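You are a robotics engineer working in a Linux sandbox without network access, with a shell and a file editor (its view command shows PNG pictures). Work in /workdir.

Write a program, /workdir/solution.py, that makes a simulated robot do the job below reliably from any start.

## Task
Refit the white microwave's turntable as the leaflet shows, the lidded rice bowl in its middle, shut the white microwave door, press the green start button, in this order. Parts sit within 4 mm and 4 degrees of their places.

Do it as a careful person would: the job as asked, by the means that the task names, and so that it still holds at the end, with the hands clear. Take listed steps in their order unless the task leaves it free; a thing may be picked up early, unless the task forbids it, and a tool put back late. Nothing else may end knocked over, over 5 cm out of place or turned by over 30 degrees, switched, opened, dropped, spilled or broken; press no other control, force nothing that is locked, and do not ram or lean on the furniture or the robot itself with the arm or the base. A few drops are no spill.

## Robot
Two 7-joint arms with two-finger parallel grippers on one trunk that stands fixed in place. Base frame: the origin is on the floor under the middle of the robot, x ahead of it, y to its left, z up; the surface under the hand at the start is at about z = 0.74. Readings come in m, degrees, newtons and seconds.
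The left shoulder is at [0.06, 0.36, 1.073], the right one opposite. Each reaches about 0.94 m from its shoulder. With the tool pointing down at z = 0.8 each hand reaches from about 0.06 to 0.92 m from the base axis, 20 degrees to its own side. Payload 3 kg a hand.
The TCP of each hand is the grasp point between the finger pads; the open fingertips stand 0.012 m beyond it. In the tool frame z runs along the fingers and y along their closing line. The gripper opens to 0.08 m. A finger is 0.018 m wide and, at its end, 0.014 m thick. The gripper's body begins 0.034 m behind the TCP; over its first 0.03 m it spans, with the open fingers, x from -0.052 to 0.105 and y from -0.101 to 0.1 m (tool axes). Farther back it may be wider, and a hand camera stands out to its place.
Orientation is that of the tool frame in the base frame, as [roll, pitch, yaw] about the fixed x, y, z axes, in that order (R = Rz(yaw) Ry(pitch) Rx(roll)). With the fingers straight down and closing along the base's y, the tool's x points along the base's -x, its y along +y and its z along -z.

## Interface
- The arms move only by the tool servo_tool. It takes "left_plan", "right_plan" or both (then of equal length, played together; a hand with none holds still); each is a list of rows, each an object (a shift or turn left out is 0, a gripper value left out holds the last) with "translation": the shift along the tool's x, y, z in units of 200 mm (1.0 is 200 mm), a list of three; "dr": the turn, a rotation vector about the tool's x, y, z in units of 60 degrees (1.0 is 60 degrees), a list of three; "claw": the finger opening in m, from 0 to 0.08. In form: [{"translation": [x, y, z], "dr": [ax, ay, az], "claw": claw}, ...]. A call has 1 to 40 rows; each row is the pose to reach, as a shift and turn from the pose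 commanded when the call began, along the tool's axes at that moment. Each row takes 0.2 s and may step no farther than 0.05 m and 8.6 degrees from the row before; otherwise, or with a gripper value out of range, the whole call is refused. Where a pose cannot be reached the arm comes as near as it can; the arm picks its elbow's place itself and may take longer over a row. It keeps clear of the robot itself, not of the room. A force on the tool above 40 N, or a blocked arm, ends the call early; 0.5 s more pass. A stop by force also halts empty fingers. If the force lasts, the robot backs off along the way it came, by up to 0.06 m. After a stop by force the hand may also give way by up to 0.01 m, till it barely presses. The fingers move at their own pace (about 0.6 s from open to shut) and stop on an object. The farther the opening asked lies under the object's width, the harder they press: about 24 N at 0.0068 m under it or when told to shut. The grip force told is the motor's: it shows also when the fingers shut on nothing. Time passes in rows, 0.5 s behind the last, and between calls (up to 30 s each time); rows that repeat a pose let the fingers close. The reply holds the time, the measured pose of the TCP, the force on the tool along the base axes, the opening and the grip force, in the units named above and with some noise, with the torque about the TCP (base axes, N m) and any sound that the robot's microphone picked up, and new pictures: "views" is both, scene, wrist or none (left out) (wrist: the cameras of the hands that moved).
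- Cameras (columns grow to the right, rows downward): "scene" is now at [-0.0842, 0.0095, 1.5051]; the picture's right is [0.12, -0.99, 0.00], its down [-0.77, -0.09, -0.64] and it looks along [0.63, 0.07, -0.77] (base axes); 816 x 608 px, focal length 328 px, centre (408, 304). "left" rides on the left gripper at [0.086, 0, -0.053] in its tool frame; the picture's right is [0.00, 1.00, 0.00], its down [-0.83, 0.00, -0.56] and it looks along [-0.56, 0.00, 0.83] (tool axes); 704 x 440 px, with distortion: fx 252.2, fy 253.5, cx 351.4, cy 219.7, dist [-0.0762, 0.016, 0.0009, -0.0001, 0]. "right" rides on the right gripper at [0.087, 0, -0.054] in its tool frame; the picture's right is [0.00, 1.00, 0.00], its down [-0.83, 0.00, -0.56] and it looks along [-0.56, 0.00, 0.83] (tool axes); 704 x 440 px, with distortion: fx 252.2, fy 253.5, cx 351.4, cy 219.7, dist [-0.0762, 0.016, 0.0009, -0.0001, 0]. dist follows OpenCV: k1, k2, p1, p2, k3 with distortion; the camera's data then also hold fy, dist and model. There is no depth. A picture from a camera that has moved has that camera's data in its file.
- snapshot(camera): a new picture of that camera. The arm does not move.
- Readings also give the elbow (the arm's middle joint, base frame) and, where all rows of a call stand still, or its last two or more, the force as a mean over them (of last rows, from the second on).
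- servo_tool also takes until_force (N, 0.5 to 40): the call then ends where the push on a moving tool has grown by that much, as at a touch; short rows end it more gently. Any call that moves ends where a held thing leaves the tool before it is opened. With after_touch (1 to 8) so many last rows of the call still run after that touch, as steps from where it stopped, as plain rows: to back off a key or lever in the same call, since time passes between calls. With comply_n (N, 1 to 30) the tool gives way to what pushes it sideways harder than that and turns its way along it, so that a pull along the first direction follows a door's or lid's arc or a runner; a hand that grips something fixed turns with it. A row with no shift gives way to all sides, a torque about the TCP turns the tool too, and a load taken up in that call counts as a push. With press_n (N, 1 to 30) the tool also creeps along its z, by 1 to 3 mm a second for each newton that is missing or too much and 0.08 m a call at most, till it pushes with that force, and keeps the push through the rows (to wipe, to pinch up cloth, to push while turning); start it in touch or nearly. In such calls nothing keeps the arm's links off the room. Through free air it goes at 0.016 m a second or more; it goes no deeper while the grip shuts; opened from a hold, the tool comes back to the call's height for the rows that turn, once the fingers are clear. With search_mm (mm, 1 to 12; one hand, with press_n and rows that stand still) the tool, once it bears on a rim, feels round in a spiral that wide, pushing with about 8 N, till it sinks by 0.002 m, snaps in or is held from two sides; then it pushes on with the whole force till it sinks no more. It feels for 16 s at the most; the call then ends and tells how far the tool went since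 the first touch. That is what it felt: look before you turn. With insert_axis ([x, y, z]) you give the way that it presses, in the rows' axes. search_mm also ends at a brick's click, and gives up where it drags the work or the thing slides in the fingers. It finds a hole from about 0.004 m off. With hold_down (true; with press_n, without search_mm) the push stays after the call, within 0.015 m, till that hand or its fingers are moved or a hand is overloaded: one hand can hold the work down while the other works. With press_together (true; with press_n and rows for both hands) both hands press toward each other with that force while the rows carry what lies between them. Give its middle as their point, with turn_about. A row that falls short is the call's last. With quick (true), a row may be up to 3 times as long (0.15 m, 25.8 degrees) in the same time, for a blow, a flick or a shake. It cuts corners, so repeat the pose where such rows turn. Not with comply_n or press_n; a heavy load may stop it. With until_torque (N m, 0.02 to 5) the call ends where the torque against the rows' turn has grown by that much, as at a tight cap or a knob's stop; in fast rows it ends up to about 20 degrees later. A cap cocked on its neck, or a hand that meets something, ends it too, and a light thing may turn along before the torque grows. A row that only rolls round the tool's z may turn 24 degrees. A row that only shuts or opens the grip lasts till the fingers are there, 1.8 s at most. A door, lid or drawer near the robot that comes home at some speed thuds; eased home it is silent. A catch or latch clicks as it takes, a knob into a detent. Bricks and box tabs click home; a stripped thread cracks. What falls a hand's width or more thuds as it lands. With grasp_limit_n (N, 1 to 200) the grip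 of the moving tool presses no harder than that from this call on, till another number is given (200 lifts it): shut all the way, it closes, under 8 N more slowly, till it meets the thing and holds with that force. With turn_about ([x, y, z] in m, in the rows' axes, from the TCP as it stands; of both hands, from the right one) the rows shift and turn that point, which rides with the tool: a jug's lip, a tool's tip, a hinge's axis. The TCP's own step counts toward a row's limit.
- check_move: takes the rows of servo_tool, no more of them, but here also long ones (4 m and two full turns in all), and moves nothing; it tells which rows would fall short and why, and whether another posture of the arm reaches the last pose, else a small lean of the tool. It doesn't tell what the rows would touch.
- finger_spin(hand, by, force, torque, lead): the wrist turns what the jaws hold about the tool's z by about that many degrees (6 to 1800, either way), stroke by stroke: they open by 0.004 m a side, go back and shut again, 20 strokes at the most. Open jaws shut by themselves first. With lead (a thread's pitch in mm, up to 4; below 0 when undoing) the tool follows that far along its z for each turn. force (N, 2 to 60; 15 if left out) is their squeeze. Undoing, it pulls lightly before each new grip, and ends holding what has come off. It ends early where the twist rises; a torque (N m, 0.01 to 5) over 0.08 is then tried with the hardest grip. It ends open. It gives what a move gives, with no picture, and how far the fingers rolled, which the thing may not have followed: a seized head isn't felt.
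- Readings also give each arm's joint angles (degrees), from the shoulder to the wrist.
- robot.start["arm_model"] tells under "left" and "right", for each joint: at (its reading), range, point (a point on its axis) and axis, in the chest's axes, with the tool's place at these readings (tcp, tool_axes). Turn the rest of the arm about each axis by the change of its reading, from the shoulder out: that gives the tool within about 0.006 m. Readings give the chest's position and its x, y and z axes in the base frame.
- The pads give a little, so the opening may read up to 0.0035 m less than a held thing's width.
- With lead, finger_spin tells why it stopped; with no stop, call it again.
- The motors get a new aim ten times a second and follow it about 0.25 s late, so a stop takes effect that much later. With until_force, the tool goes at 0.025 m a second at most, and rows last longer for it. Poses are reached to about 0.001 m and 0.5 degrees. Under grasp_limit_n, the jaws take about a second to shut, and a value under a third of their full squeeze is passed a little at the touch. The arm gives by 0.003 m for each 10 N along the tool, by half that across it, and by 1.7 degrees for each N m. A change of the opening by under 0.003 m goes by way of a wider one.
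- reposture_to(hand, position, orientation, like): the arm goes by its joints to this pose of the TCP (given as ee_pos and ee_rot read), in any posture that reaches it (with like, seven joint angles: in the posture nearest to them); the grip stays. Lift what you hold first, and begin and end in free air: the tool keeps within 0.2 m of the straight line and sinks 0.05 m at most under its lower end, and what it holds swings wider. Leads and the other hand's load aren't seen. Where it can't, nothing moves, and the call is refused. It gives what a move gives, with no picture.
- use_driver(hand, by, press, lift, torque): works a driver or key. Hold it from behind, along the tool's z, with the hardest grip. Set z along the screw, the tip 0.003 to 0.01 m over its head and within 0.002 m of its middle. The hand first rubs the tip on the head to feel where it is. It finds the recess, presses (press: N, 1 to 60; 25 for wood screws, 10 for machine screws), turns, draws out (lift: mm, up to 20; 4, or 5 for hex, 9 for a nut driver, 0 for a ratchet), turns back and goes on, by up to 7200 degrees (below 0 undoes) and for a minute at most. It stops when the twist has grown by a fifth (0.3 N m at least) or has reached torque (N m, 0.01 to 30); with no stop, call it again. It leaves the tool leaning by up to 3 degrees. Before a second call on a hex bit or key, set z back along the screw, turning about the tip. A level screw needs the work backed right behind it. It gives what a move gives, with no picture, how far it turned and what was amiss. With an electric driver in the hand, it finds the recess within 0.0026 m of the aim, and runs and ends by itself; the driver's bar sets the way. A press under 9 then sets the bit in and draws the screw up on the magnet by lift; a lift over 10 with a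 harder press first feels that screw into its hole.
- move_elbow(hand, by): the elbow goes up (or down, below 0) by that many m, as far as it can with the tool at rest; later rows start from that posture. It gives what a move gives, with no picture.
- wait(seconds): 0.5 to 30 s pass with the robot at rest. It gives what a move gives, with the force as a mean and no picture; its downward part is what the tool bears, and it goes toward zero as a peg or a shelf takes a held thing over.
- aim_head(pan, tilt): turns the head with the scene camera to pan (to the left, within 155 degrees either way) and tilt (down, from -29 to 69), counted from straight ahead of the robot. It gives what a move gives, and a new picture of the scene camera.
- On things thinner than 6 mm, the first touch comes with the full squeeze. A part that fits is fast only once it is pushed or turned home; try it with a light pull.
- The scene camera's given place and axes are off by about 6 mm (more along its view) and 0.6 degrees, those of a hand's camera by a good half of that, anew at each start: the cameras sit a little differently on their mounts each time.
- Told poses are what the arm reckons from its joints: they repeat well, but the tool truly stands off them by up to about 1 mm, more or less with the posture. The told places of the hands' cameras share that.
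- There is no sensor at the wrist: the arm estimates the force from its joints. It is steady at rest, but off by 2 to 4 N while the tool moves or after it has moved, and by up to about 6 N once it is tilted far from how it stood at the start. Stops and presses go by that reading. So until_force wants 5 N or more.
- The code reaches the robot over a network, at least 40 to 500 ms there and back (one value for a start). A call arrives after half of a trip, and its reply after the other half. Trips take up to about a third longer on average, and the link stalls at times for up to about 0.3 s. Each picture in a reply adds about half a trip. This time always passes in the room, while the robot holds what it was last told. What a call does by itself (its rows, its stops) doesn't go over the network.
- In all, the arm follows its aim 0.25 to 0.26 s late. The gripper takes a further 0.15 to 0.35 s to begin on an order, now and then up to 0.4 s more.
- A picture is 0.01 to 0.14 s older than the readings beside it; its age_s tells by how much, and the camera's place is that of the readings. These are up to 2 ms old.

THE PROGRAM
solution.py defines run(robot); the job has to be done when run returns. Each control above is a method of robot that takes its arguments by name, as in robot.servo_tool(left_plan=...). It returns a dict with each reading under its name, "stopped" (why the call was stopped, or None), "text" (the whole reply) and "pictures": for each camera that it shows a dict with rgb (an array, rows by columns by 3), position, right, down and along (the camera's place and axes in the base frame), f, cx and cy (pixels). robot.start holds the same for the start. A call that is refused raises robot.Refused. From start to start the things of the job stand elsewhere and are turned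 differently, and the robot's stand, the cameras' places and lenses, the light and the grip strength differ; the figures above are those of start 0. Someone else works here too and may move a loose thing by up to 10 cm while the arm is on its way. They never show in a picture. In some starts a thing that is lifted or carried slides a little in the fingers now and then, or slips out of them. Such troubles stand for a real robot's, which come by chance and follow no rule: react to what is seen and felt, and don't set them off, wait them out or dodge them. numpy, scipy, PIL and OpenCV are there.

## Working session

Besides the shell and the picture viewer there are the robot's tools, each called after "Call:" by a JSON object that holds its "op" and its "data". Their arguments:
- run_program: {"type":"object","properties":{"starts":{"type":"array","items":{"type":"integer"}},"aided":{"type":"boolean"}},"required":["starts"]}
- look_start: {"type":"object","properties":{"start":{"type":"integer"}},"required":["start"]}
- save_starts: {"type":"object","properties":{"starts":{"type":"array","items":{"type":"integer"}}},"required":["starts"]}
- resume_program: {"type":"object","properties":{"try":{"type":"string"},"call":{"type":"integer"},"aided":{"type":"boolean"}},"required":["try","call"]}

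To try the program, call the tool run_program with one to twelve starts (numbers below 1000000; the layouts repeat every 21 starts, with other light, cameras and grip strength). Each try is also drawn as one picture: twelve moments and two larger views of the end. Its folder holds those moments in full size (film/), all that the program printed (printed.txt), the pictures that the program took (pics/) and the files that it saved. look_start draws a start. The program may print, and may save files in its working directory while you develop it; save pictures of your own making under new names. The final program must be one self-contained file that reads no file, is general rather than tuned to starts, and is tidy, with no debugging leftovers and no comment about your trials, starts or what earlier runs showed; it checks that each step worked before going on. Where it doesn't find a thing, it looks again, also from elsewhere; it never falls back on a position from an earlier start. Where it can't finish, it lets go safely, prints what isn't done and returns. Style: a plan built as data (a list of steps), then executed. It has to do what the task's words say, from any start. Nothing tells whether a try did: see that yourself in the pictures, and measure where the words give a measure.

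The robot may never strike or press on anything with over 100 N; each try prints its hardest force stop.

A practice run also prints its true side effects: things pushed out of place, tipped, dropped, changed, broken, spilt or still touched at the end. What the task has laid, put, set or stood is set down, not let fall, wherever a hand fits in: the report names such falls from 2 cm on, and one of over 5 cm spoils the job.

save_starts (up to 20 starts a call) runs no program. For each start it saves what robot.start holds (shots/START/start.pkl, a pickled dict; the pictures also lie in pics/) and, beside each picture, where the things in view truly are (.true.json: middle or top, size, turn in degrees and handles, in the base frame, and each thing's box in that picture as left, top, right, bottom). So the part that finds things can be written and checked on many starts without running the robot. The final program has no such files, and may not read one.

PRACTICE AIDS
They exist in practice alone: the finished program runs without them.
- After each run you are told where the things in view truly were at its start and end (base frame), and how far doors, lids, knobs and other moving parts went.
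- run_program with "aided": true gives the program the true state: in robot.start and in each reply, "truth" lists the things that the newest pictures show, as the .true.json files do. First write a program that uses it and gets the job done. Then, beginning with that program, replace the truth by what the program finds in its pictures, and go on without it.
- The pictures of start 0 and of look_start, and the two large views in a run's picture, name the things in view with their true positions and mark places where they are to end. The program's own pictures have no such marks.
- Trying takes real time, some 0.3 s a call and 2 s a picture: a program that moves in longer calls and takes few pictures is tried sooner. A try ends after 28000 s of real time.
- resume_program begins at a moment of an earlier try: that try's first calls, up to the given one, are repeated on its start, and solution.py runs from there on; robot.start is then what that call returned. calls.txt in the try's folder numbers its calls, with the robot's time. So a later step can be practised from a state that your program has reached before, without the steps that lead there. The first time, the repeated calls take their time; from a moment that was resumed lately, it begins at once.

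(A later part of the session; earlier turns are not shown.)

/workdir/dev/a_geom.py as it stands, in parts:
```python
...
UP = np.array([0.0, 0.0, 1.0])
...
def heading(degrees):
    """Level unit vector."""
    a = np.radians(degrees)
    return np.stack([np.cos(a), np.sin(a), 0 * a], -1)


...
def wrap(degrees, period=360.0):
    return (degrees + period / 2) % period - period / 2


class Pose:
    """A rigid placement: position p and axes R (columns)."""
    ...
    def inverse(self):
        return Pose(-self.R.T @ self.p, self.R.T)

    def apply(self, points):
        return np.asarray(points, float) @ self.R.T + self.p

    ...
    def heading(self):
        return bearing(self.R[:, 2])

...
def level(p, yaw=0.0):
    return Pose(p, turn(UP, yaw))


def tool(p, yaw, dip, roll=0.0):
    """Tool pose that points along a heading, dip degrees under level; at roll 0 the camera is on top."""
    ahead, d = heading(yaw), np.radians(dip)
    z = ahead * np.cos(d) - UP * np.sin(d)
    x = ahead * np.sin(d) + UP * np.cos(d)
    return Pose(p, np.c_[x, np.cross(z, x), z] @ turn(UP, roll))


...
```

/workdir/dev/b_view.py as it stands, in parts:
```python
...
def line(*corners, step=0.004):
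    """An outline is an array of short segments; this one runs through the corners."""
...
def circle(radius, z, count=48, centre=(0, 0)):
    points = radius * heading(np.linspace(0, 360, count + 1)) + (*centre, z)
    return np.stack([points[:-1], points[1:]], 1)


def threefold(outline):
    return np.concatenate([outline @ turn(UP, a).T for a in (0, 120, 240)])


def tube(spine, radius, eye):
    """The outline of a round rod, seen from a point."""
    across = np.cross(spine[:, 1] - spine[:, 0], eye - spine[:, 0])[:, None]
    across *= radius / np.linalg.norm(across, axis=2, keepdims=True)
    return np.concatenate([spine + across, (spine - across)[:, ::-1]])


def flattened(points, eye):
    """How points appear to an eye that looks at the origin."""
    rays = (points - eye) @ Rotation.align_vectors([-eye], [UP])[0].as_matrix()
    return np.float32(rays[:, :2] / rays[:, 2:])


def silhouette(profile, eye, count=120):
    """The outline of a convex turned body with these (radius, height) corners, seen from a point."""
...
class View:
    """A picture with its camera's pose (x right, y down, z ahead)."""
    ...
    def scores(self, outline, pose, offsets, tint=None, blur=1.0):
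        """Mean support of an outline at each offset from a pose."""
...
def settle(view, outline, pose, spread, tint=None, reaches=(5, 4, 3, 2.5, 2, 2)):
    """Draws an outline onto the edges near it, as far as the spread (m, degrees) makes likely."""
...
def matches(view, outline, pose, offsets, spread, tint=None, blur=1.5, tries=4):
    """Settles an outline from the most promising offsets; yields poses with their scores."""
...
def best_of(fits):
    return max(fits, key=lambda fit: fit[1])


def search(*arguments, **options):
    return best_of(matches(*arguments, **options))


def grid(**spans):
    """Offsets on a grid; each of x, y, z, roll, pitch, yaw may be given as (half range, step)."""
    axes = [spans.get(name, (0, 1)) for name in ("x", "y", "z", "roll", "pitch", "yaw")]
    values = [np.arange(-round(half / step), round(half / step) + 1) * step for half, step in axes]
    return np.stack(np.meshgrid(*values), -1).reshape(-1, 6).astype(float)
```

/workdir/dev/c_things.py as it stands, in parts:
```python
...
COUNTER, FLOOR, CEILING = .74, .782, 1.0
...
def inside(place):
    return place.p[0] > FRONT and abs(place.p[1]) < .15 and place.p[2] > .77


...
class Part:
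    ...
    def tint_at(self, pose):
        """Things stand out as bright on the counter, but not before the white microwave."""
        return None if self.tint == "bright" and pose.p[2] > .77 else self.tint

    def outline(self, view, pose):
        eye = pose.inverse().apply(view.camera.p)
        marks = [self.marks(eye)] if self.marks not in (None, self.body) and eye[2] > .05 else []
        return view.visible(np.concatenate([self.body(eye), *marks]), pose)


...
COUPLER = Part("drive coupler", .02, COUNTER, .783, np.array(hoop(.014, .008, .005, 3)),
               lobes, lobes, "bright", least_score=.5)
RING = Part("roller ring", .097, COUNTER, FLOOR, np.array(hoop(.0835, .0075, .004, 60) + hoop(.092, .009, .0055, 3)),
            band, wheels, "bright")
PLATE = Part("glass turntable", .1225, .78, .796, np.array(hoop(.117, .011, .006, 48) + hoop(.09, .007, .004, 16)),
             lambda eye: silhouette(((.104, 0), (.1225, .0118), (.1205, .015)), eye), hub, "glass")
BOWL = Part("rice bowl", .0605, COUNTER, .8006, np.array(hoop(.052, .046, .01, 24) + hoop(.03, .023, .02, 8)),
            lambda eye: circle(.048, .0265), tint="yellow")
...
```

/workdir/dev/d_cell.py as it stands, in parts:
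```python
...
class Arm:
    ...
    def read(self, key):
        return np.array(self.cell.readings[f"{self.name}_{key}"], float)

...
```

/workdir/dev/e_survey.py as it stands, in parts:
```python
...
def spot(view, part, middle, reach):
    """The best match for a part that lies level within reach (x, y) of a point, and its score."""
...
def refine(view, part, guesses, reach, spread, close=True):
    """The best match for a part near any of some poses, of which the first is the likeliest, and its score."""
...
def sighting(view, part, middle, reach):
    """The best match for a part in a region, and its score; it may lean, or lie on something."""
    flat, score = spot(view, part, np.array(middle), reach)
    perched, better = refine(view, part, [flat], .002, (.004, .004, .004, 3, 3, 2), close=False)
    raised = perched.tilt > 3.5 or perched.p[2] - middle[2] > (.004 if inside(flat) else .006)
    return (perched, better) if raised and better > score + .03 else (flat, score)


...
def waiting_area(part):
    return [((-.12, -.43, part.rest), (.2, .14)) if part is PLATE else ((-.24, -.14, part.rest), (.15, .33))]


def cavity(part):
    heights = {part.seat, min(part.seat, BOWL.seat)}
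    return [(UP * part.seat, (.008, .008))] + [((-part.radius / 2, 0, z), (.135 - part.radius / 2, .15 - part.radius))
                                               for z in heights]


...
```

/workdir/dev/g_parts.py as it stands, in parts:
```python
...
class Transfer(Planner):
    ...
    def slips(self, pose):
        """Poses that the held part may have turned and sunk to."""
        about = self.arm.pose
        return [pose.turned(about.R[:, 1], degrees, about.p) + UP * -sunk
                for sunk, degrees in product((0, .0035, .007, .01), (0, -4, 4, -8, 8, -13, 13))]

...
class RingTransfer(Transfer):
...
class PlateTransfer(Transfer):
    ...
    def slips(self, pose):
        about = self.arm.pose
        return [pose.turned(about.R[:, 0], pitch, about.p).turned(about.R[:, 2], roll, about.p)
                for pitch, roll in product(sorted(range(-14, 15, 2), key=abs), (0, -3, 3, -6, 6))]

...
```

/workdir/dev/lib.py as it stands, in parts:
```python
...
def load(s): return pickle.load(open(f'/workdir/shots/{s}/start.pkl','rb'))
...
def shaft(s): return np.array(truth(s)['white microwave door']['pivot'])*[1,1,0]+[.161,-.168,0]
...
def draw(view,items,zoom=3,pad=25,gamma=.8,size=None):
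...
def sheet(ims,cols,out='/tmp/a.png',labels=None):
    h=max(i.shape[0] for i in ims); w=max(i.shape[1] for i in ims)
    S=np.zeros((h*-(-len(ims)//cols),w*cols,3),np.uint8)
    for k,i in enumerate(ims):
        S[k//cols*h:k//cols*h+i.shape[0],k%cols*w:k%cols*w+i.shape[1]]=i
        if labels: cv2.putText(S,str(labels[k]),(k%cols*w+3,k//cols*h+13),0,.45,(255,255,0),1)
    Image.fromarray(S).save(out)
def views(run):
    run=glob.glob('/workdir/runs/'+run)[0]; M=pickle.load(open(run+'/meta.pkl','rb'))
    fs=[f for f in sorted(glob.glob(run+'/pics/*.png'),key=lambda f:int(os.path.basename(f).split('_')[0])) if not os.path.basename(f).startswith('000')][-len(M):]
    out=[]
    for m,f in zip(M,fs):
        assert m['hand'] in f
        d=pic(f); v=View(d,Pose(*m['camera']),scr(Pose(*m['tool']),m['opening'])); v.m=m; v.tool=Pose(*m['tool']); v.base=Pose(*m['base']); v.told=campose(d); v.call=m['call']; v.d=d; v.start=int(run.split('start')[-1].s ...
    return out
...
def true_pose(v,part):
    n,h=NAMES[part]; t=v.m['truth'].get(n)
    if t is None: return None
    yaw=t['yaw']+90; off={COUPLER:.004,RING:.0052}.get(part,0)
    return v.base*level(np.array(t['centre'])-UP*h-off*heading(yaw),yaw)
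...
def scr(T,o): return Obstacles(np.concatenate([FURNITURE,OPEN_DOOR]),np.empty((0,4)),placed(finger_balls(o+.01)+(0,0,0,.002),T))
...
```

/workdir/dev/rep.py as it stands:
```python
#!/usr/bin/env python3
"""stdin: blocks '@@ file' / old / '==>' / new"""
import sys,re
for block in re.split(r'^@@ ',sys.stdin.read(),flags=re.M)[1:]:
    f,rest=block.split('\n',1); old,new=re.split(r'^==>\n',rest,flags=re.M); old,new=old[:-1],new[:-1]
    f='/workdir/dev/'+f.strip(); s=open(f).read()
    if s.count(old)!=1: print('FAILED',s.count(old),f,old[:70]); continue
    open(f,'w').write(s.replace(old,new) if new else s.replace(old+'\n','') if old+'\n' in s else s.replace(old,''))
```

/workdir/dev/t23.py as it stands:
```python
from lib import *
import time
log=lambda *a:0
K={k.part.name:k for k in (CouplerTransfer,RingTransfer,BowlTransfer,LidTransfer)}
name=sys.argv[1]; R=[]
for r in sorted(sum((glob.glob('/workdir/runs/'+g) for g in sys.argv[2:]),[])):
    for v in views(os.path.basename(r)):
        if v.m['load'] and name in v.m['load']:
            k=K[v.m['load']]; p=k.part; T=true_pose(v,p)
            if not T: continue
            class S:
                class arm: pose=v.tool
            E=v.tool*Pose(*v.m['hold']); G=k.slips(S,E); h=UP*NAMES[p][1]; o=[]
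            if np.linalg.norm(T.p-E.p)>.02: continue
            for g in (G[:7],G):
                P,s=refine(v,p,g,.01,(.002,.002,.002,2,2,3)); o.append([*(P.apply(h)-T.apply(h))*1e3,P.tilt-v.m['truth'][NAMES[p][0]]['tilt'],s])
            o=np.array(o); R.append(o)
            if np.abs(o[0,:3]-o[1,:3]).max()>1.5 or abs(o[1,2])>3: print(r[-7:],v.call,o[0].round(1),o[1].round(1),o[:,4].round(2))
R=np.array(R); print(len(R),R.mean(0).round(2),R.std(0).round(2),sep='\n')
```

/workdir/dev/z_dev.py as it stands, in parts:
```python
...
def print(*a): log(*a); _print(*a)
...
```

View /tmp/a.png

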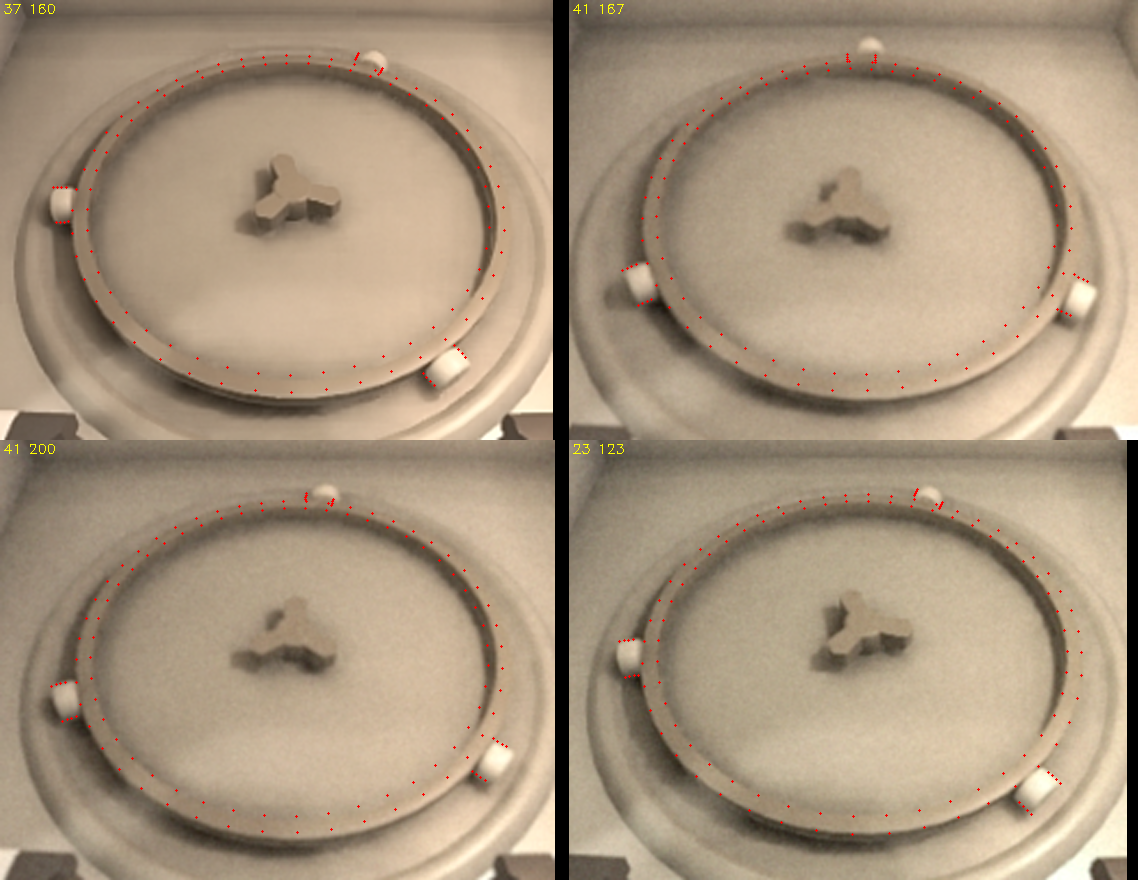

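```bash
cd /workdir/dev; cat > t28.py <<'EOF'
from lib import *
log=lambda *a:0
def data():
    if not os.path.exists('/tmp/I.pkl'):
        A=[]
        for r in sorted(glob.glob('/workdir/runs/04[036-9]_*')+glob.glob('/workdir/runs/05*')):
            try: V=views(os.path.basename(r))
            except Exception: continue
            last=None
            for v in V:
                R=true_pose(v,RING); B=true_pose(v,BOWL)
                if v.m['by'][1]=='inspect' and R and np.linalg.norm(R.p[:2])<.015 and v.tool.p[0]>-.14 and not (B and inside(B)):
                    key=(R.p.round(3).tolist(),str(true_pose(v,PLATE) and true_pose(v,PLATE).p))
                    if key!=last: A.append((v.d,v.m,v.start))
                    last=key
        pickle.dump(A,open('/tmp/I.pkl','wb'))
    out=[]
    for d,m,s in pickle.load(open('/tmp/I.pkl','rb')):
        v=View(d,Pose(*m['camera']),scr(Pose(*m['tool']),m['opening'])); v.m=m; v.tool=Pose(*m['tool']); v.base=Pose(*m['base']); v.call=m['call']; v.start=s
        P=true_pose(v,PLATE); v.plate=P if P and inside(P) else None; v.S=v.base.apply(shaft(s)+(-.0005,-.0003,0)); out.append(v)
    return out
if __name__=='__main__':
  for v in data():
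    P,s=sighting(v,RING,*cavity(RING)[0]); e=(P.p-(true_pose(v,RING).p-v.S))[:2]*1e3
    C,cs=spot(v,COUPLER,UP*COUPLER.seat,(.004,.004))
    if np.abs(e).max()>1.3 or np.abs(C.p[:2]).max()>.0013: print(v.start,v.call,'P' if v.plate else '-',e.round(1),round(float(s),2),'coupler',(C.p[:2]*1e3).round(1),round(float(cs),2))
  print(len(data()))
EOF
python3 t28.py | sed 's/  */ /g'
```

```text
11 159 P [-0.3 -0.3] 0.3 coupler [-3.1 4.4] 0.25
11 171 P [0. 0.4] 0.28 coupler [-2.2 0.2] 0.23
11 181 P [-0.2 0.4] 0.32 coupler [4.5 2.4] 0.23
11 191 P [-0.3 -0.4] 0.31 coupler [ 5.1 -0.6] 0.24
17 166 P [-0.8 0.6] 0.4 coupler [2.1 0.3] 0.31
18 156 P [0.4 0.2] 0.42 coupler [ 1.4 -3. ] 0.25
18 168 P [0.3 0.2] 0.43 coupler [4.6 1.7] 0.28
18 178 P [0.4 0.5] 0.46 coupler [-0.1 2.8] 0.25
18 188 P [0.3 0.1] 0.42 coupler [ 4.6 -0.8] 0.27
20 223 P [-1.2 -1.5] 0.51 coupler [-0.8 1.3] 0.39
7 171 P [0.1 0.5] 0.43 coupler [-0.8 2.6] 0.23
7 184 P [-0.1 0.2] 0.45 coupler [4.3 0.4] 0.26
1 151 P [ 1.1 -0.4] 0.31 coupler [-1.2 2.4] 0.27
1 183 P [ 0.9 -0.2] 0.34 coupler [-0.7 3. ] 0.3
1 191 P [ 1. -0.2] 0.34 coupler [ 0.9 -2.3] 0.29
10 113 - [1. 2.] 0.55 coupler [-0.5 -0.5] 0.56
10 145 P [-1. -0.5] 0.39 coupler [1.9 3.4] 0.31
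10 155 P [-1.3 -0.6] 0.3 coupler [ 2.2 -1.4] 0.29
10 171 P [-1. 0.3] 0.34 coupler [-0.9 2.3] 0.33
10 203 P [-0.9 -0.7] 0.34 coupler [ 1.5 -0.9] 0.35
11 224 P [-0.1 -0.7] 0.33 coupler [ 1.5 -0.9] 0.26
11 248 P [1.5 2.1] 0.31 coupler [0.6 0.4] 0.36
8 180 P [ 0.9 -0.2] 0.37 coupler [-0.6 1.8] 0.34
23 232 P [ 0.5 -0.7] 0.42 coupler [ 2.5 -4.8] 0.23
24 98 - [ 1.3 -0. ] 0.66 coupler [ 0.4 -0.3] 0.72
26 71 - [-0.2 2.9] 0.58 coupler [-0.8 -0.4] 0.57
26 106 P [-1.5 2. ] 0.39 coupler [-0.4 -0.2] 0.41
26 116 P [-2.3 0.4] 0.45 coupler [-0.6 -0.6] 0.32
27 155 P [-0.2 0.3] 0.39 coupler [ 1.3 -0.2] 0.43
31 107 - [2. 1.5] 0.63 coupler [ 0. -0.4] 0.63
31 184 P [-0.3 -0.3] 0.49 coupler [5. 3.2] 0.26
32 109 - [2. 1.6] 0.62 coupler [-0. 0.2] 0.75
37 160 - [2.6 1. ] 0.6 coupler [ 0.1 -0.8] 0.7
41 167 - [-11.8 5.7] 0.51 coupler [ 0.3 -0.7] 0.51
41 288 P [0.5 1.5] 0.33 coupler [ 0.7 -1. ] 0.38
108
```

```bash
cd /workdir/dev; nproc; cat > t29.py <<'EOF'
from t28 import *
import lib
from multiprocessing import Pool
V=data()
def model(walls=0,n=24,w0=.0885,w1=.0965,ch=.0015,nb=48,hide=1,b=.0865,a=.0808,z1=.0095,z0=.0045):
    def band(eye):
        o=[circle(b,z1,nb),circle(a,z1,nb)[:,::-1]]
        if walls:
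            for r,sg in ((b,1),(a,-1)):
                c=circle(r,z0,nb); m=c.mean(1); d=eye-m
                o.append(c[sg*(d[:,:2]*m[:,:2]).sum(1)/r>.35*np.linalg.norm(d,axis=1)][:,::sg])
        return np.concatenate(o)
    def wheels(eye):
        o=[]
        for yaw in (0,120,240):
            ax=tool(heading(yaw)*(w0+w1)/2+UP*.007,yaw,0); h=(w1-w0)/2
            s=silhouette(((.007-ch,-h),(.007,ch-h),(.007,h-ch),(.007-ch,h)),ax.inverse().apply(eye),n)
            if hide: s=s[s.mean(1)[:,2]>-h+.0003]
            o.append(ax.apply(s))
        return np.concatenate(o)
    return band,wheels
def ev(kw):
    if kw is not None: RING.body,RING.marks=model(**kw)
    E=[];S=[]
    for v in V:
        T=true_pose(v,RING)
        if T.p[2]>.7825: continue
        P,s=sighting(v,RING,*cavity(RING)[0]); E.append((P.p-(T.p-v.S))[:2]*1e3); S.append(s)
    E=np.array(E); n=np.linalg.norm(E-np.median(E,0),axis=1)
    return '%s med %s sd %s >1.5: %d max %.1f score %.2f min %.2f'%(kw,np.median(E,0).round(2),E.std(0).round(2),(n>1.5).sum(),n.max(),np.mean(S),min(S))
if __name__=='__main__':
    with Pool(4,maxtasksperchild=1) as p:
        for o in p.map(ev,eval(sys.argv[1]),1): print(o)
EOF
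export OMP_NUM_THREADS=1; time python3 t29.py '[None,{},dict(walls=1),dict(hide=0),dict(walls=1,hide=0),dict(nb=30,hide=0),dict(walls=1,nb=30,hide=0),dict(walls=1,nb=72,hide=0)]'
```

```text
2
Still running in the background as job /tmp/bash_jobs.1000/18eb83cbe868 (pid 11716).
```

```bash
cat /tmp/bash_jobs.1000/18eb83cbe868/std*; top -bn1 | head -14; free -m
```

```text
2
top - 02:09:34 up 11:57,  0 users,  load average: 0.04, 2.01, 2.45
Tasks: 87 total, 1 running, 86 sleep, 0 d-sleep, 0 stopped, 0 zombie
%Cpu(s):  2.3 us,  2.3 sy,  0.0 ni, 95.3 id,  0.0 wa,  0.0 hi,  0.0 si,  0.0 st 
MiB Mem :   3984.7 total,   3354.1 free,    723.3 used,     62.7 buff/cache     
MiB Swap:      0.0 total,      0.0 free,      0.0 used.   3261.5 avail Mem 

  PID USER      PR  NI    VIRT    RES    SHR S  %CPU  %MEM     TIME+ COMMAND
    1 root      10 -10   66832  14304   9900 S   0.0   0.4   2:25.89 process_a+
    2 root      20   0       0      0      0 S   0.0   0.0   0:00.02 kthreadd
    3 root      20   0       0      0      0 S   0.0   0.0   0:00.00 pool_work+
    4 root       0 -20       0      0      0 I   0.0   0.0   0:00.00 kworker/R+
    5 root       0 -20       0      0      0 I   0.0   0.0   0:00.00 kworker/R+
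    6 root       0 -20       0      0      0 I   0.0   0.0   0:00.00 kworker/R+
    7 root       0 -20       0      0      0 I   0.0   0.0   0:00.00 kworker/R+
               total        used        free      shared  buff/cache   available
Mem:            3984         723        3354          13          62        3261
Swap:              0           0           0
```

```bash
kill -- -$(cat /tmp/bash_jobs.1000/18eb83cbe868/pid); cd /workdir/dev; python3 - <<'EOF'
s=open('t29.py').read()
s=s[:s.index('def ev(kw)')]+'''
K=eval(sys.argv[1]); M=[model(**k) if k is not None else (RING.body,RING.marks) for k in K]; R=[]
for v in V:
    T=true_pose(v,RING); r=[]
    if T.p[2]>.7825: continue
    for RING.body,RING.marks in M:
        P,s=spot(v,RING,UP*RING.seat,(.008,.008)); r.append([*(P.p-(T.p-v.S))[:2]*1e3,s])
    R.append(r); v.fields={}
for kw,r in zip(K,np.array(R).transpose(1,0,2)):
    E=r[:,:2]; S=r[:,2]; n=np.linalg.norm(E-np.median(E,0),axis=1)
    print('%s med %s sd %s >1.5: %d max %.1f score %.2f min %.2f'%(kw,np.median(E,0).round(2),E.std(0).round(2),(n>1.5).sum(),n.max(),np.mean(S),min(S)))
'''
open('t29.py','w').write(s)
EOF
time timeout 550 python3 t29.py '[None,{},dict(walls=1),dict(hide=0),dict(walls=1,hide=0),dict(nb=30,hide=0),dict(walls=1,nb=30,hide=0),dict(walls=1,nb=72,hide=0)]'
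```

```text
None med [ 0.1  -0.08] sd [0.75 0.7 ] >1.5: 11 max 3.0 score 0.47 min 0.28
{} med [ 0.24 -0.29] sd [1.02 0.68] >1.5: 10 max 7.3 score 0.48 min 0.31
{'walls': 1} med [ 0.14 -0.24] sd [1.34 0.85] >1.5: 12 max 7.8 score 0.45 min 0.29
{'hide': 0} med [ 0.33 -0.08] sd [1.67 0.99] >1.5: 20 max 7.8 score 0.47 min 0.24
{'walls': 1, 'hide': 0} med [ 0.2 -0. ] sd [2.39 1.43] >1.5: 26 max 9.5 score 0.44 min 0.25
{'nb': 30, 'hide': 0} med [0.42 0.47] sd [2.44 1.41] >1.5: 44 max 10.2 score 0.41 min 0.20
{'walls': 1, 'nb': 30, 'hide': 0} med [0.24 0.67] sd [3.13 1.58] >1.5: 53 max 9.9 score 0.40 min 0.21
{'walls': 1, 'nb': 72, 'hide': 0} med [0.04 0.  ] sd [2.4  1.38] >1.5: 22 max 7.5 score 0.46 min 0.26
real	1m19.569s
user	1m17.921s
sys	0m1.492s
```

```bash
cd /workdir/dev; cat > t30.py <<'EOF'
exec(open('t29.py').read().split('K=eval')[0])
ims=[]
for s,c in ((37,160),(26,71),(11,248)):
    v=[v for v in V if v.start==s and v.call==c][0]; T=true_pose(v,RING); T=level((T.p-v.S)*(1,1,0)+UP*FLOOR,T.yaw)
    b,w=model(hide=0,walls=1); e=T.inverse().apply(v.camera.p); W=w(e)
    for k in range(3): ims.append(draw(v,[(W[k*24:k*24+24],T),(b(e),T)],size=(330,300),pad=22))
sheet(ims,3)
EOF
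python3 t30.py
```

```text
(no output)
```

View /tmp/a.png

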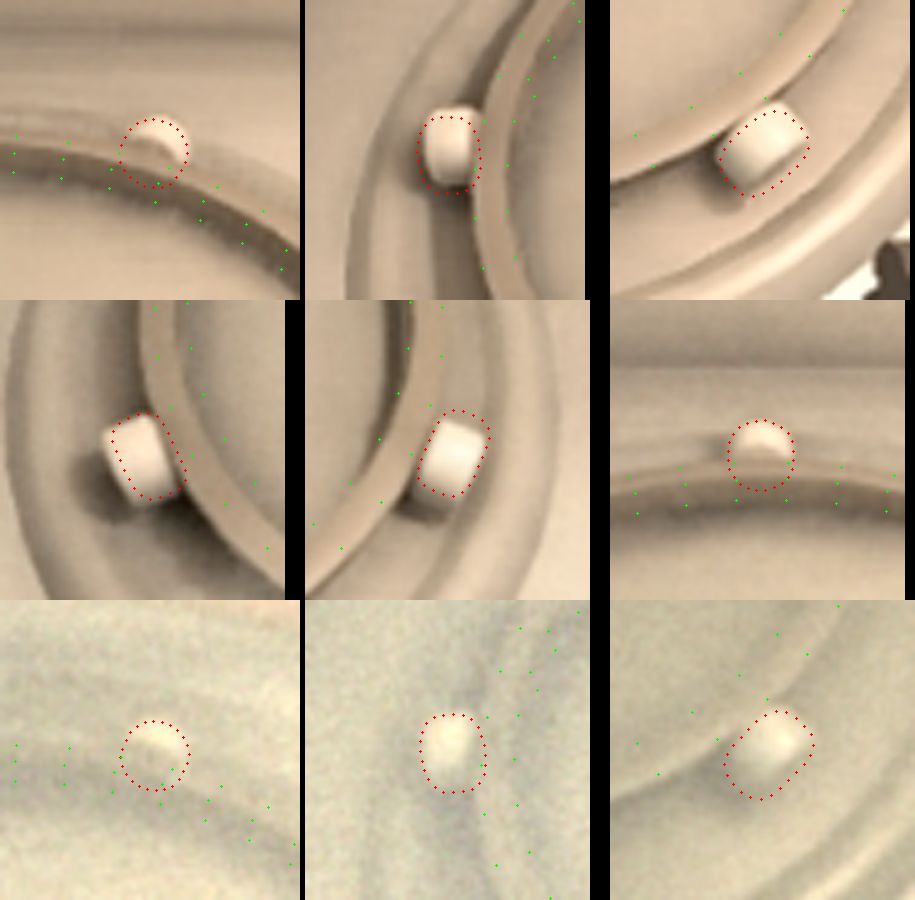

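```bash
cd /workdir/dev; python3 - <<'EOF'
s=open('t29.py').read()
s=s[:s.index('K=eval')]+'''
K=eval(sys.argv[1]); old=(RING.body,RING.marks); M=[model(**k) if k is not None else old for t,k in K]; R=[]
for v in V:
    T=true_pose(v,RING); r=[]
    if T.p[2]>.7825: continue
    RING.body,RING.marks=old
    P0,s=spot(v,RING,UP*RING.seat,(.008,.008))
    for (t,_),(RING.body,RING.marks) in zip(K,M):
        P,s=search(v,RING.outline(v,P0),P0,grid(x=(.006,.0007),y=(.006,.0007),yaw=(2,1)),(.002,.002,0,0,0,2),t,1.0,1)
        if t=='bright' and 0: pass
        G=grid(x=(.006,.0005),y=(.006,.0005),yaw=(2,.7)); g=G[v.scores(RING.outline(v,P0),P0,G,t,1.0).argmax()]
        r.append([*(P.p-(T.p-v.S))[:2]*1e3,s,*(P0.p+g[:3]-(T.p-v.S))[:2]*1e3])
    R.append(r); v.fields={}
for kw,r in zip(K,np.array(R).transpose(1,0,2)):
  print(kw,end=' ')
  for E in (r[:,:2],r[:,3:]):
    S=r[:,2]; n=np.linalg.norm(E-np.median(E,0),axis=1)
    print('| %s sd %s >1.5: %d max %.1f'%(np.median(E,0).round(1),E.std(0).round(2),(n>1.5).sum(),n.max()),end=' ')
  print('%.2f %.2f'%(S.mean(),S.min()))
'''
open('t29.py','w').write(s)
EOF
time timeout 550 python3 t29.py '[(t,k) for t in (None,"bright") for k in (None,{},dict(hide=0),dict(n=48))]'
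```

```text
(None, None) | [ 0.1 -0.1] sd [0.83 0.7 ] >1.5: 11 max 3.3 | [ 0.5 -0.2] sd [0.81 0.62] >1.5: 15 max 2.6 0.48 0.28
(None, {}) | [ 0.2 -0.4] sd [0.73 0.49] >1.5: 6 max 2.8 | [ 0.6 -0.4] sd [0.76 0.5 ] >1.5: 8 max 2.7 0.49 0.32
(None, {'hide': 0}) | [ 0.3 -0.3] sd [0.76 0.56] >1.5: 8 max 2.8 | [ 0.6 -0.3] sd [0.79 0.54] >1.5: 8 max 2.8 0.49 0.31
(None, {'n': 48}) | [ 0.6 -0.4] sd [0.73 0.54] >1.5: 12 max 2.6 | [ 0.9 -0.4] sd [0.74 0.54] >1.5: 7 max 2.6 0.49 0.32
('bright', None) | [ 0.1 -0.2] sd [0.74 0.5 ] >1.5: 6 max 3.0 | [ 0.5 -0.3] sd [0.73 0.49] >1.5: 6 max 2.6 0.45 0.27
('bright', {}) | [ 0.3 -0.4] sd [0.69 0.48] >1.5: 5 max 2.9 | [ 0.6 -0.4] sd [0.72 0.48] >1.5: 8 max 2.8 0.47 0.30
('bright', {'hide': 0}) | [ 0.3 -0.3] sd [0.71 0.5 ] >1.5: 7 max 2.9 | [ 0.6 -0.4] sd [0.71 0.51] >1.5: 8 max 2.6 0.46 0.30
('bright', {'n': 48}) | [ 0.7 -0.4] sd [0.68 0.49] >1.5: 7 max 2.7 | [ 1.  -0.3] sd [0.75 0.51] >1.5: 8 max 2.9 0.47 0.31
real	4m4.766s
user	3m57.064s
sys	0m13.398s
```

```bash
cd /workdir/dev; cat > t31.py <<'EOF'
exec(open('t29.py').read().split('K=eval')[0])
RING.body,RING.marks=model(); Part.tint_at=lambda s,p: s.tint if s is not COUPLER else None
def spot(view, part, middle, reach):
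    step = np.linalg.norm(view.camera.p - middle) / 130
    offsets = grid(x=(reach[0], step), y=(reach[1], step), yaw=(52, 15) if part is COUPLER else (0, 1))
    spread = (.004, .004, 0, 0, 0, 15 if part.marks else 0)
    tint, turns, fits = part.tint_at(Pose(middle)), grid(yaw=(60, 1.5)), []
    for pose, _ in matches(view, part.body(UP), Pose(middle), offsets, spread, tint):
        if part.marks:
            pose = level(pose.p, pose.yaw + turns[np.argmax(view.scores(wheels(UP) if part is RING else part.marks(UP), pose, turns)), 5])
        fits.append(settle(view, part.outline(view, pose), pose, spread, tint, (3, 2, 2)))
    pose, score = best_of(fits)
    return level(pose.p, wrap(pose.yaw, 120)), score
E=[]
for v in V:
    T=true_pose(v,RING)
    P,s=spot(v,RING,UP*RING.seat,(.008,.008)); e=(P.p-(T.p-v.S))[:2]*1e3
    Q,s2=settle(v,RING.outline(v,P),P,(.003,.003,.003,0,0,2),'bright',(2,2,2)); e2=(Q.p-(T.p-v.S))*1e3
    if np.abs(e).max()>1.4: print(v.start,v.call,'P' if v.plate else '-',e.round(1),round(float(s),2),round(wrap(P.yaw-T.yaw,120)),e2.round(1),round(float(s2),2),(v.S*1e3).round(1),T.p)
    if T.p[2]<.7825: E.append([*e,*e2])
    v.fields={}
print(np.mean(E,0),np.std(E,0))
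EOF
python3 t31.py | sed 's/  */ /g'
```

```text
20 223 P [-1. -1.5] 0.5 0 [-1.4 -1.5 0.8] 0.5 [-0.5 -1. -0.1] [0.0007 0.0022 0.7819]
24 98 - [ 1.6 -0. ] 0.58 -1 [ 1. -0.1 1.2] 0.57 [-0.3 -1.8 0.1] [-0.002 0.0003 0.7821]
26 71 - [-2.4 0.8] 0.56 -1 [-3.2 1. 2.1] 0.56 [-2.1 -0.4 0.1] [-0.0009 -0.0035 0.7821]
26 106 P [-2.1 0.7] 0.47 0 [-3.2 0.5 2.2] 0.5 [-2.1 -0.4 0.1] [-0.0018 -0.0035 0.7821]
26 116 P [-1.9 -0.3] 0.45 -1 [-2.9 -0. 2.2] 0.51 [-2.1 -0.4 0.1] [ 0.0002 -0.0015 0.7821]
41 167 - [-1.7 -1.1] 0.34 -3 [-2.7 -0.9 2.7] 0.44 [-2.2 -0.9 0.1] [ 0.0062 -0.0062 0.7831]
41 230 - [-1.8 -1.8] 0.51 -1 [-3. -1.6 2.2] 0.53 [-2.2 -0.9 0.1] [0.0017 0.0014 0.7821]
[ 0.1517 -0.4069 -0.5251 -0.3412 1.4655] [0.7103 0.4785 0.8971 0.4758 0.7375]
```

```bash
cd /workdir/dev; python3 rep.py <<'EOF'
@@ c_things.py
        """Things stand out as bright on the counter, but not before the white microwave."""
        return None if self.tint == "bright" and pose.p[2] > .77 else self.tint
==>
        """A pale thing stands out as bright on the counter, but not before the white microwave."""
        return None if self.tint == "pale" and pose.p[2] > .77 else self.tint
@@ c_things.py
               lobes, lobes, "bright", least_score=.5)
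==>
               lobes, lobes, "pale", least_score=.5)
@@ c_things.py
    return tube(threefold(line((.089, 0, .007), (.096, 0, .007), step=.002)), .007, eye)
==>
    """Without their ends toward the band, which hides them."""
    outlines = []
    for yaw in (0, 120, 240):
        axle = tool(heading(yaw) * .0885 + UP * .007, yaw, 0)
        outline = silhouette(((.0055, 0), (.007, .0015), (.007, .0065), (.0055, .008)), axle.inverse().apply(eye), 24)
        outlines.append(axle.apply(outline[outline.mean(1)[:, 2] > .0003]))
    return np.concatenate(outlines)
EOF
python3 - <<'EOF'
import re
s=open('b_view.py').read(); i=s.index('def tube'); j=s.index('def flattened'); open('b_view.py','w').write(s[:i]+s[j:])
EOF
cat > t31.py <<'EOF'
from t28 import *
E=[]
for v in data():
    T=true_pose(v,RING)
    P,s=best_of(sighting(v,RING,*g) for g in cavity(RING)[:1 if v.plate else 3]); e=(P.p-(T.p-v.S))[:2]*1e3
    if np.abs(e).max()>1.4 or s<.32: print(v.start,v.call,'P' if v.plate else '-',e.round(1),round(float(s),2),round(wrap(P.yaw-T.yaw,120)))
    if T.p[2]<.7825: E.append([*e,s])
    v.fields={}
print(np.mean(E,0),np.std(E,0))
E=[]
for r in sorted(glob.glob('/workdir/runs/04[36]_*')):
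    for v in views(os.path.basename(r)):
        T=true_pose(v,RING)
        if T and v.m['load'] is None and v.m['by'][1] in ('find','inspect') and np.linalg.norm(T.p[:2])>.015:
            P,s=best_of(sighting(v,RING,*g) for g in (waiting_area(RING) if v.m['by'][1]=='find' else [])+cavity(RING)); e=(P.p-T.p)*1e3
            if v.m['by'][1]=='inspect' and not inside(T): 
                if s>.27: print('false',v.start,v.call,s)
            else:
                E.append([*e,wrap(P.yaw-T.yaw,120),s])
                if np.abs(e).max()>6 or s<.36 or abs(E[-1][3])>4: print(v.start,v.call,np.round(E[-1],2),T.p)
        v.fields={}
print(len(E),np.median(E,0),np.std(E,0))
EOF
timeout 570 python3 t31.py | sed 's/  */ /g'
```

```text
11 159 P [ 0.2 -0.4] 0.31 0
11 171 P [ 0.1 -0.4] 0.31 0
11 181 P [ 0.2 -0.3] 0.3 0
20 223 P [-1. -1.5] 0.5 0
11 232 P [ 0.2 -0.8] 0.32 0
11 248 P [-0.5 -0.6] 0.31 0
11 256 P [-0. -0.2] 0.32 0
24 98 - [ 1.6 -0. ] 0.58 -1
26 71 - [-2.4 0.8] 0.56 -1
26 106 P [-2.1 0.6] 0.47 0
26 116 P [-2. -0.2] 0.45 -1
41 230 - [-1.8 -1.8] 0.51 -1
[ 0.1531 -0.4258 0.4662] [0.7066 0.4691 0.0854]
77 [ 1.6431 0.8519 -0.0504 -0.1626 0.6414] [1.1655 1.3484 0.3315 0.4964 0.0614]
```

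```bash
cd /workdir/dev; timeout 570 python3 t23.py ring '046_*' '043_*'
```

```text
_start1 84 [ 3.   3.1 -5.6  3.3  0.5] [ 3.   3.1 -5.6  3.3  0.5] [0.47 0.47]
start11 163 [-1.5  0.8 -3.1  2.2  0.5] [ 0.5  2.8 -6.6  3.8  0.5] [0.52 0.55]
start11 170 [-2.1  0.8 -4.1  3.6  0.5] [-2.1  0.8 -4.1  3.7  0.5] [0.49 0.49]
start13 78 [ 4.4 -1.3 -3.4  1.2  0.6] [ 4.3 -1.1 -4.3  1.8  0.6] [0.56 0.56]
start13 86 [ 2.6 -2.4 -3.8  3.1  0.5] [ 2.4 -2.5 -4.2  3.7  0.5] [0.46 0.47]
start19 93 [ 0.8  1.2 -5.3  3.8  0.5] [ 0.8  1.2 -5.3  3.8  0.5] [0.52 0.52]
start19 100 [ 0.6 -0.9 -4.4  4.2  0.5] [ 0.9 -0.7 -3.2  2.8  0.5] [0.52 0.5 ]
_start7 96 [-0.5  0.1 -7.1  3.7  0.5] [-0.5  0.1 -7.1  3.7  0.5] [0.5 0.5]
_start9 103 [ 4.   2.9 -5.2  3.1  0.6] [ 4.   2.9 -5.2  3.1  0.6] [0.56 0.56]
_start9 111 [ 4.2  1.  -2.8  3.1  0.5] [ 3.5  0.7 -4.   4.3  0.5] [0.53 0.51]
start21 84 [ 2.8  1.9 -5.2  4.1  0.5] [ 2.8  1.9 -5.2  4.1  0.5] [0.54 0.54]
start23 103 [-1.1 -0.5 -4.9  4.5  0.5] [-1.1 -0.5 -4.9  4.5  0.5] [0.54 0.54]
start23 111 [ 0.9 -0.3 -5.1  2.7  0.4] [ 0.1 -0.6 -4.8  3.   0.5] [0.44 0.45]
start23 139 [ 3.2 -0.  -4.   2.2  0.4] [ 3.2 -0.  -4.   2.2  0.4] [0.42 0.42]
start23 172 [ 5.6 -0.3 -3.3  3.3  0.4] [ 5.6 -0.3 -3.3  3.3  0.4] [0.44 0.44]
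start23 176 [-0.5 -0.  -5.4  3.8  0.6] [-0.6 -0.1 -5.6  4.   0.5] [0.55 0.54]
start24 77 [ 2.6  3.8 -6.5  2.9  0.6] [ 2.6  3.8 -6.5  2.9  0.6] [0.56 0.56]
start24 85 [ 0.7  1.  -4.6  2.6  0.5] [ 0.7  1.  -4.6  2.6  0.5] [0.49 0.49]
start26 56 [ 0.9  5.8 -4.9  4.1  0.4] [ 0.9  5.8 -4.9  4.1  0.4] [0.44 0.44]
start26 60 [-1.4  1.7 -0.1  0.9  0.5] [-1.3  2.2 -6.2  5.4  0.5] [0.47 0.53]
start27 99 [-2.6  2.8 -8.2  6.7  0.6] [-2.6  2.8 -8.2  6.7  0.6] [0.55 0.55]
start27 106 [-1.4  0.8 -3.1  3.   0.5] [-1.   1.1 -3.2  3.3  0.5] [0.51 0.5 ]
start31 121 [ 1.8  0.9 -4.8  6.3  0.5] [ 1.8  0.9 -4.8  6.3  0.5] [0.54 0.54]
start32 94 [ 1.6  1.  -4.   3.1  0.5] [ 1.6  1.  -4.   3.1  0.5] [0.5 0.5]
start32 127 [ 5.7  1.5 -5.4  3.1  0.4] [ 5.7  1.5 -5.4  3.1  0.4] [0.43 0.43]
start32 160 [ 1.6  0.8 -3.5  3.5  0.5] [ 1.7  0.8 -3.4  3.3  0.5] [0.51 0.5 ]
start32 164 [ 1.8  0.9 -3.1  1.8  0.5] [ 1.7  0.8 -3.1  2.   0.5] [0.51 0.52]
start33 101 [ 5.9  1.7 -3.3  2.6  0.5] [ 5.9  1.7 -3.3  2.6  0.5] [0.54 0.54]
start33 110 [ 4.8  0.6 -4.1  3.7  0.5] [ 4.8  0.6 -4.5  4.   0.5] [0.48 0.49]
start33 143 [ 0.8  1.  -3.   2.6  0.5] [ 0.8  1.  -3.2  2.7  0.5] [0.5 0.5]
start33 149 [ 0.9  0.4 -2.   1.9  0.5] [ 0.8  0.5 -3.3  3.   0.5] [0.51 0.49]
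start37 187 [ 5.2  0.3 -5.4  3.6  0.4] [ 5.2  0.3 -5.4  3.6  0.4] [0.42 0.42]
start39 103 [ 1.   0.7 -4.6  4.1  0.5] [ 0.9  0.8 -5.4  4.8  0.5] [0.52 0.52]
start41 115 [-0.5  0.2  6.8  5.1  0.4] [-0.  -0.  -0.9 -0.4  0.5] [0.44 0.46]
start41 118 [1.1 2.8 4.4 6.3 0.4] [ 0.7  1.3 -2.7 -0.6  0.5] [0.42 0.53]
start41 156 [ 5.8  0.3 -3.1  0.7  0.3] [ 2.5 -1.4 -6.5 -5.5  0.2] [0.27 0.21]
start41 160 [-1.  -0.9 -3.1 -4.2  0.3] [-1.  -0.9 -3.1 -4.2  0.3] [0.31 0.31]
start41 184 [-0.6 -0.2 -4.3  3.   0.4] [-0.6 -0.2 -4.3  3.   0.4] [0.45 0.44]
64
[[ 1.47  0.49 -2.39  2.47  0.48]
 [ 1.43  0.48 -2.93  2.36  0.48]]
[[2.04 1.39 2.77 1.68 0.06]
 [1.91 1.42 2.48 1.97 0.06]]
```

```bash
cd /workdir/dev; cat > t32.py <<'EOF'
from lib import *
log=lambda *a:0
ims=[]
for a in ('046_start27:99','046_start33:110'):
    r,c=a.split(':')
    v=[v for v in views(r) if v.call==int(c)][0]
    class S:
        class arm: pose=v.tool
    E=v.tool*Pose(*v.m['hold']); T=true_pose(v,RING)
    P,s=refine(v,RING,RingTransfer.slips(S,E),.01,(.002,.002,.002,2,2,3)); Q,s2=refine(v,RING,[T],.003,(.002,.002,.001,.5,.5,3)); print(s,s2,Q.p-T.p)
    ims.append(draw(v,[(RING.outline(v,P),P),(RING.outline(v,Q),Q)],size=(800,700),pad=10))
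sheet(ims,2)
EOF
python3 t32.py
```

```text
0.5522743869572877 0.5377301882999607 [-0.0025  0.0015  0.    ]
0.4917589185552465 0.4718834197276258 [ 0.0037 -0.      0.    ]
```

View /tmp/a.png

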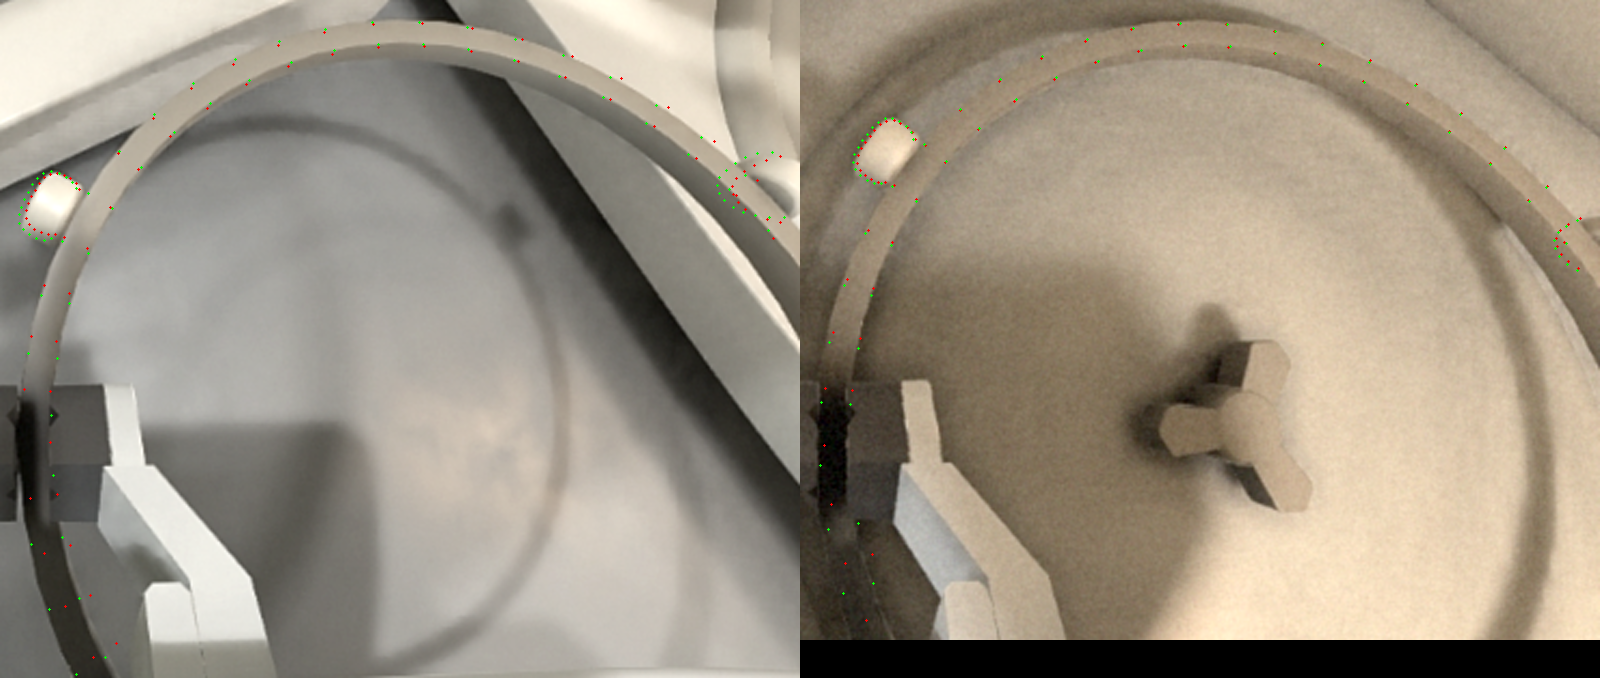

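```bash
cd /workdir/dev; cat > t33.py <<'EOF'
from t28 import *
def model(n=24,w0=.0885,w1=.0965,R=.007,ch=.0015,nb=48,occ=1,b=.0865,a=.0808,z1=.0095,walls=0,z0=.0045,t='bright'):
    def band(eye):
        o=[circle(b,z1,nb),circle(a,z1,nb)[:,::-1]]
        if walls:
            for r,sg in ((b,1),(a,-1)):
                c=circle(r,z0,nb); m=c.mean(1); d=eye-m
                o.append(c[sg*(d[:,:2]*m[:,:2]).sum(1)/r>.5*np.linalg.norm(d,axis=1)][:,::-sg])
        return np.concatenate(o)
    def wheels(eye):
        o=[]
        for yaw in (0,120,240):
            ax=tool(heading(yaw)*w0+UP*.007,yaw,0); h=w1-w0
            s=silhouette(((R-ch,0),(R,ch),(R,h-ch),(R-ch,h)),ax.inverse().apply(eye),n)
            o.append(ax.apply(s[s.mean(1)[:,2]>.0003]))
        o=np.concatenate(o); m=o.mean(1); c=m+(eye-m)*((z1-m[:,2])/(eye[2]-m[:,2]))[:,None]
        return o[(np.hypot(c[:,0],c[:,1])>b)|(m[:,2]>z1)] if occ else o
    return band,wheels,t
K=eval(sys.argv[1]); M=[model(**k) for k in K]; A=[];B=[]
for v in data()[::2]:
    T=true_pose(v,RING); r=[]
    if T.p[2]>.7825: continue
    for RING.body,RING.marks,RING.tint in M:
        RING.tint='bright'; P,s=spot(v,RING,UP*RING.seat,(.008,.008)); r.append([*(P.p-(T.p-v.S))[:2]*1e3,s])
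    A.append(r); v.fields={}
for r in sorted(glob.glob('/workdir/runs/04[36]_*')):
    for v in views(os.path.basename(r)):
        if v.m['load']==RING.name:
            T=true_pose(v,RING); E=v.tool*Pose(*v.m['hold']); t=v.m['truth']['roller ring']['tilt']; o=[]
            if t>1 or np.linalg.norm(T.p-E.p)>.005: continue
            for RING.body,RING.marks,RING.tint in M:
                P,s=refine(v,RING,[E],.004,(.002,.002,.002,2,2,3)); o.append([*(P.p-T.p)*1e3,P.tilt,s])
            B.append(o); v.fields={}
for k,a,b in zip(K,np.array(A).transpose(1,0,2),np.array(B).transpose(1,0,2)): print(k,a.mean(0).round(2),a.std(0).round(2)[:2],'|',b.mean(0).round(2),b.std(0).round(1)[:4])
EOF
timeout 570 python3 t33.py '[{},dict(t="pale"),dict(n=14),dict(R=.0065),dict(R=.0065,n=14),dict(R=.0065,w1=.096,n=16),dict(R=.0065,n=16,nb=72),dict(R=.0065,n=16,walls=1),dict(R=.0065,n=16,z1=.0105),dict(R=.0065,n=16,t="pale"),dict(R=.006,n=16)]' | sed 's/  */ /g'
```

```text
{} [ 0.09 -0.45 0.49] [0.69 0.48] | [ 1.49 0.33 -2.05 2.53 0.53] [1.9 1.2 2.3 1.1]
{'t': 'pale'} [ 0.09 -0.45 0.49] [0.69 0.48] | [ 0.55 0.2 -0.04 1.25 0.61] [1.7 1. 1.8 0.9]
{'n': 14} [-0.03 -0.37 0.49] [0.71 0.48] | [ 1.01 0.23 -1.01 1.7 0.52] [1.8 0.9 1.6 1. ]
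{'R': 0.0065} [ 0.18 -0.41 0.49] [0.69 0.5 ] | [ 1.5 0.39 -1.38 2.12 0.53] [1.8 1.3 2.3 1. ]
{'R': 0.0065, 'n': 14} [-0.01 -0.31 0.48] [0.73 0.48] | [ 1.06 0.26 -0.94 1.61 0.53] [1.7 1. 1.6 0.9]
{'R': 0.0065, 'w1': 0.096, 'n': 16} [-0.02 -0.23 0.48] [0.72 0.46] | [ 0.87 0.24 -0.51 1.38 0.55] [1.7 1. 1.4 0.8]
{'R': 0.0065, 'n': 16, 'nb': 72} [ 0. -0.27 0.49] [0.71 0.49] | [ 0.96 0.27 -0.59 1.42 0.53] [1.7 1. 1.7 0.8]
{'R': 0.0065, 'n': 16, 'walls': 1} [-0.08 -0.33 0.46] [0.74 0.48] | [ 1.07 0.35 -1.92 2.35 0.5 ] [1.7 1.1 1.8 1. ]
{'R': 0.0065, 'n': 16, 'z1': 0.0105} [-0.36 -0.35 0.49] [0.7 0.5] | [ 1.09 0.32 -2.04 1.65 0.53] [1.8 1.1 1.4 0.8]
{'R': 0.0065, 'n': 16, 't': 'pale'} [ 0.01 -0.33 0.49] [0.71 0.49] | [0.34 0.13 0.72 0.79 0.63] [1.7 0.9 1.4 0.7]
{'R': 0.006, 'n': 16} [-0.01 -0.26 0.47] [0.73 0.47] | [ 1.14 0.32 -0.97 1.57 0.53] [1.7 1. 1.4 0.8]
```

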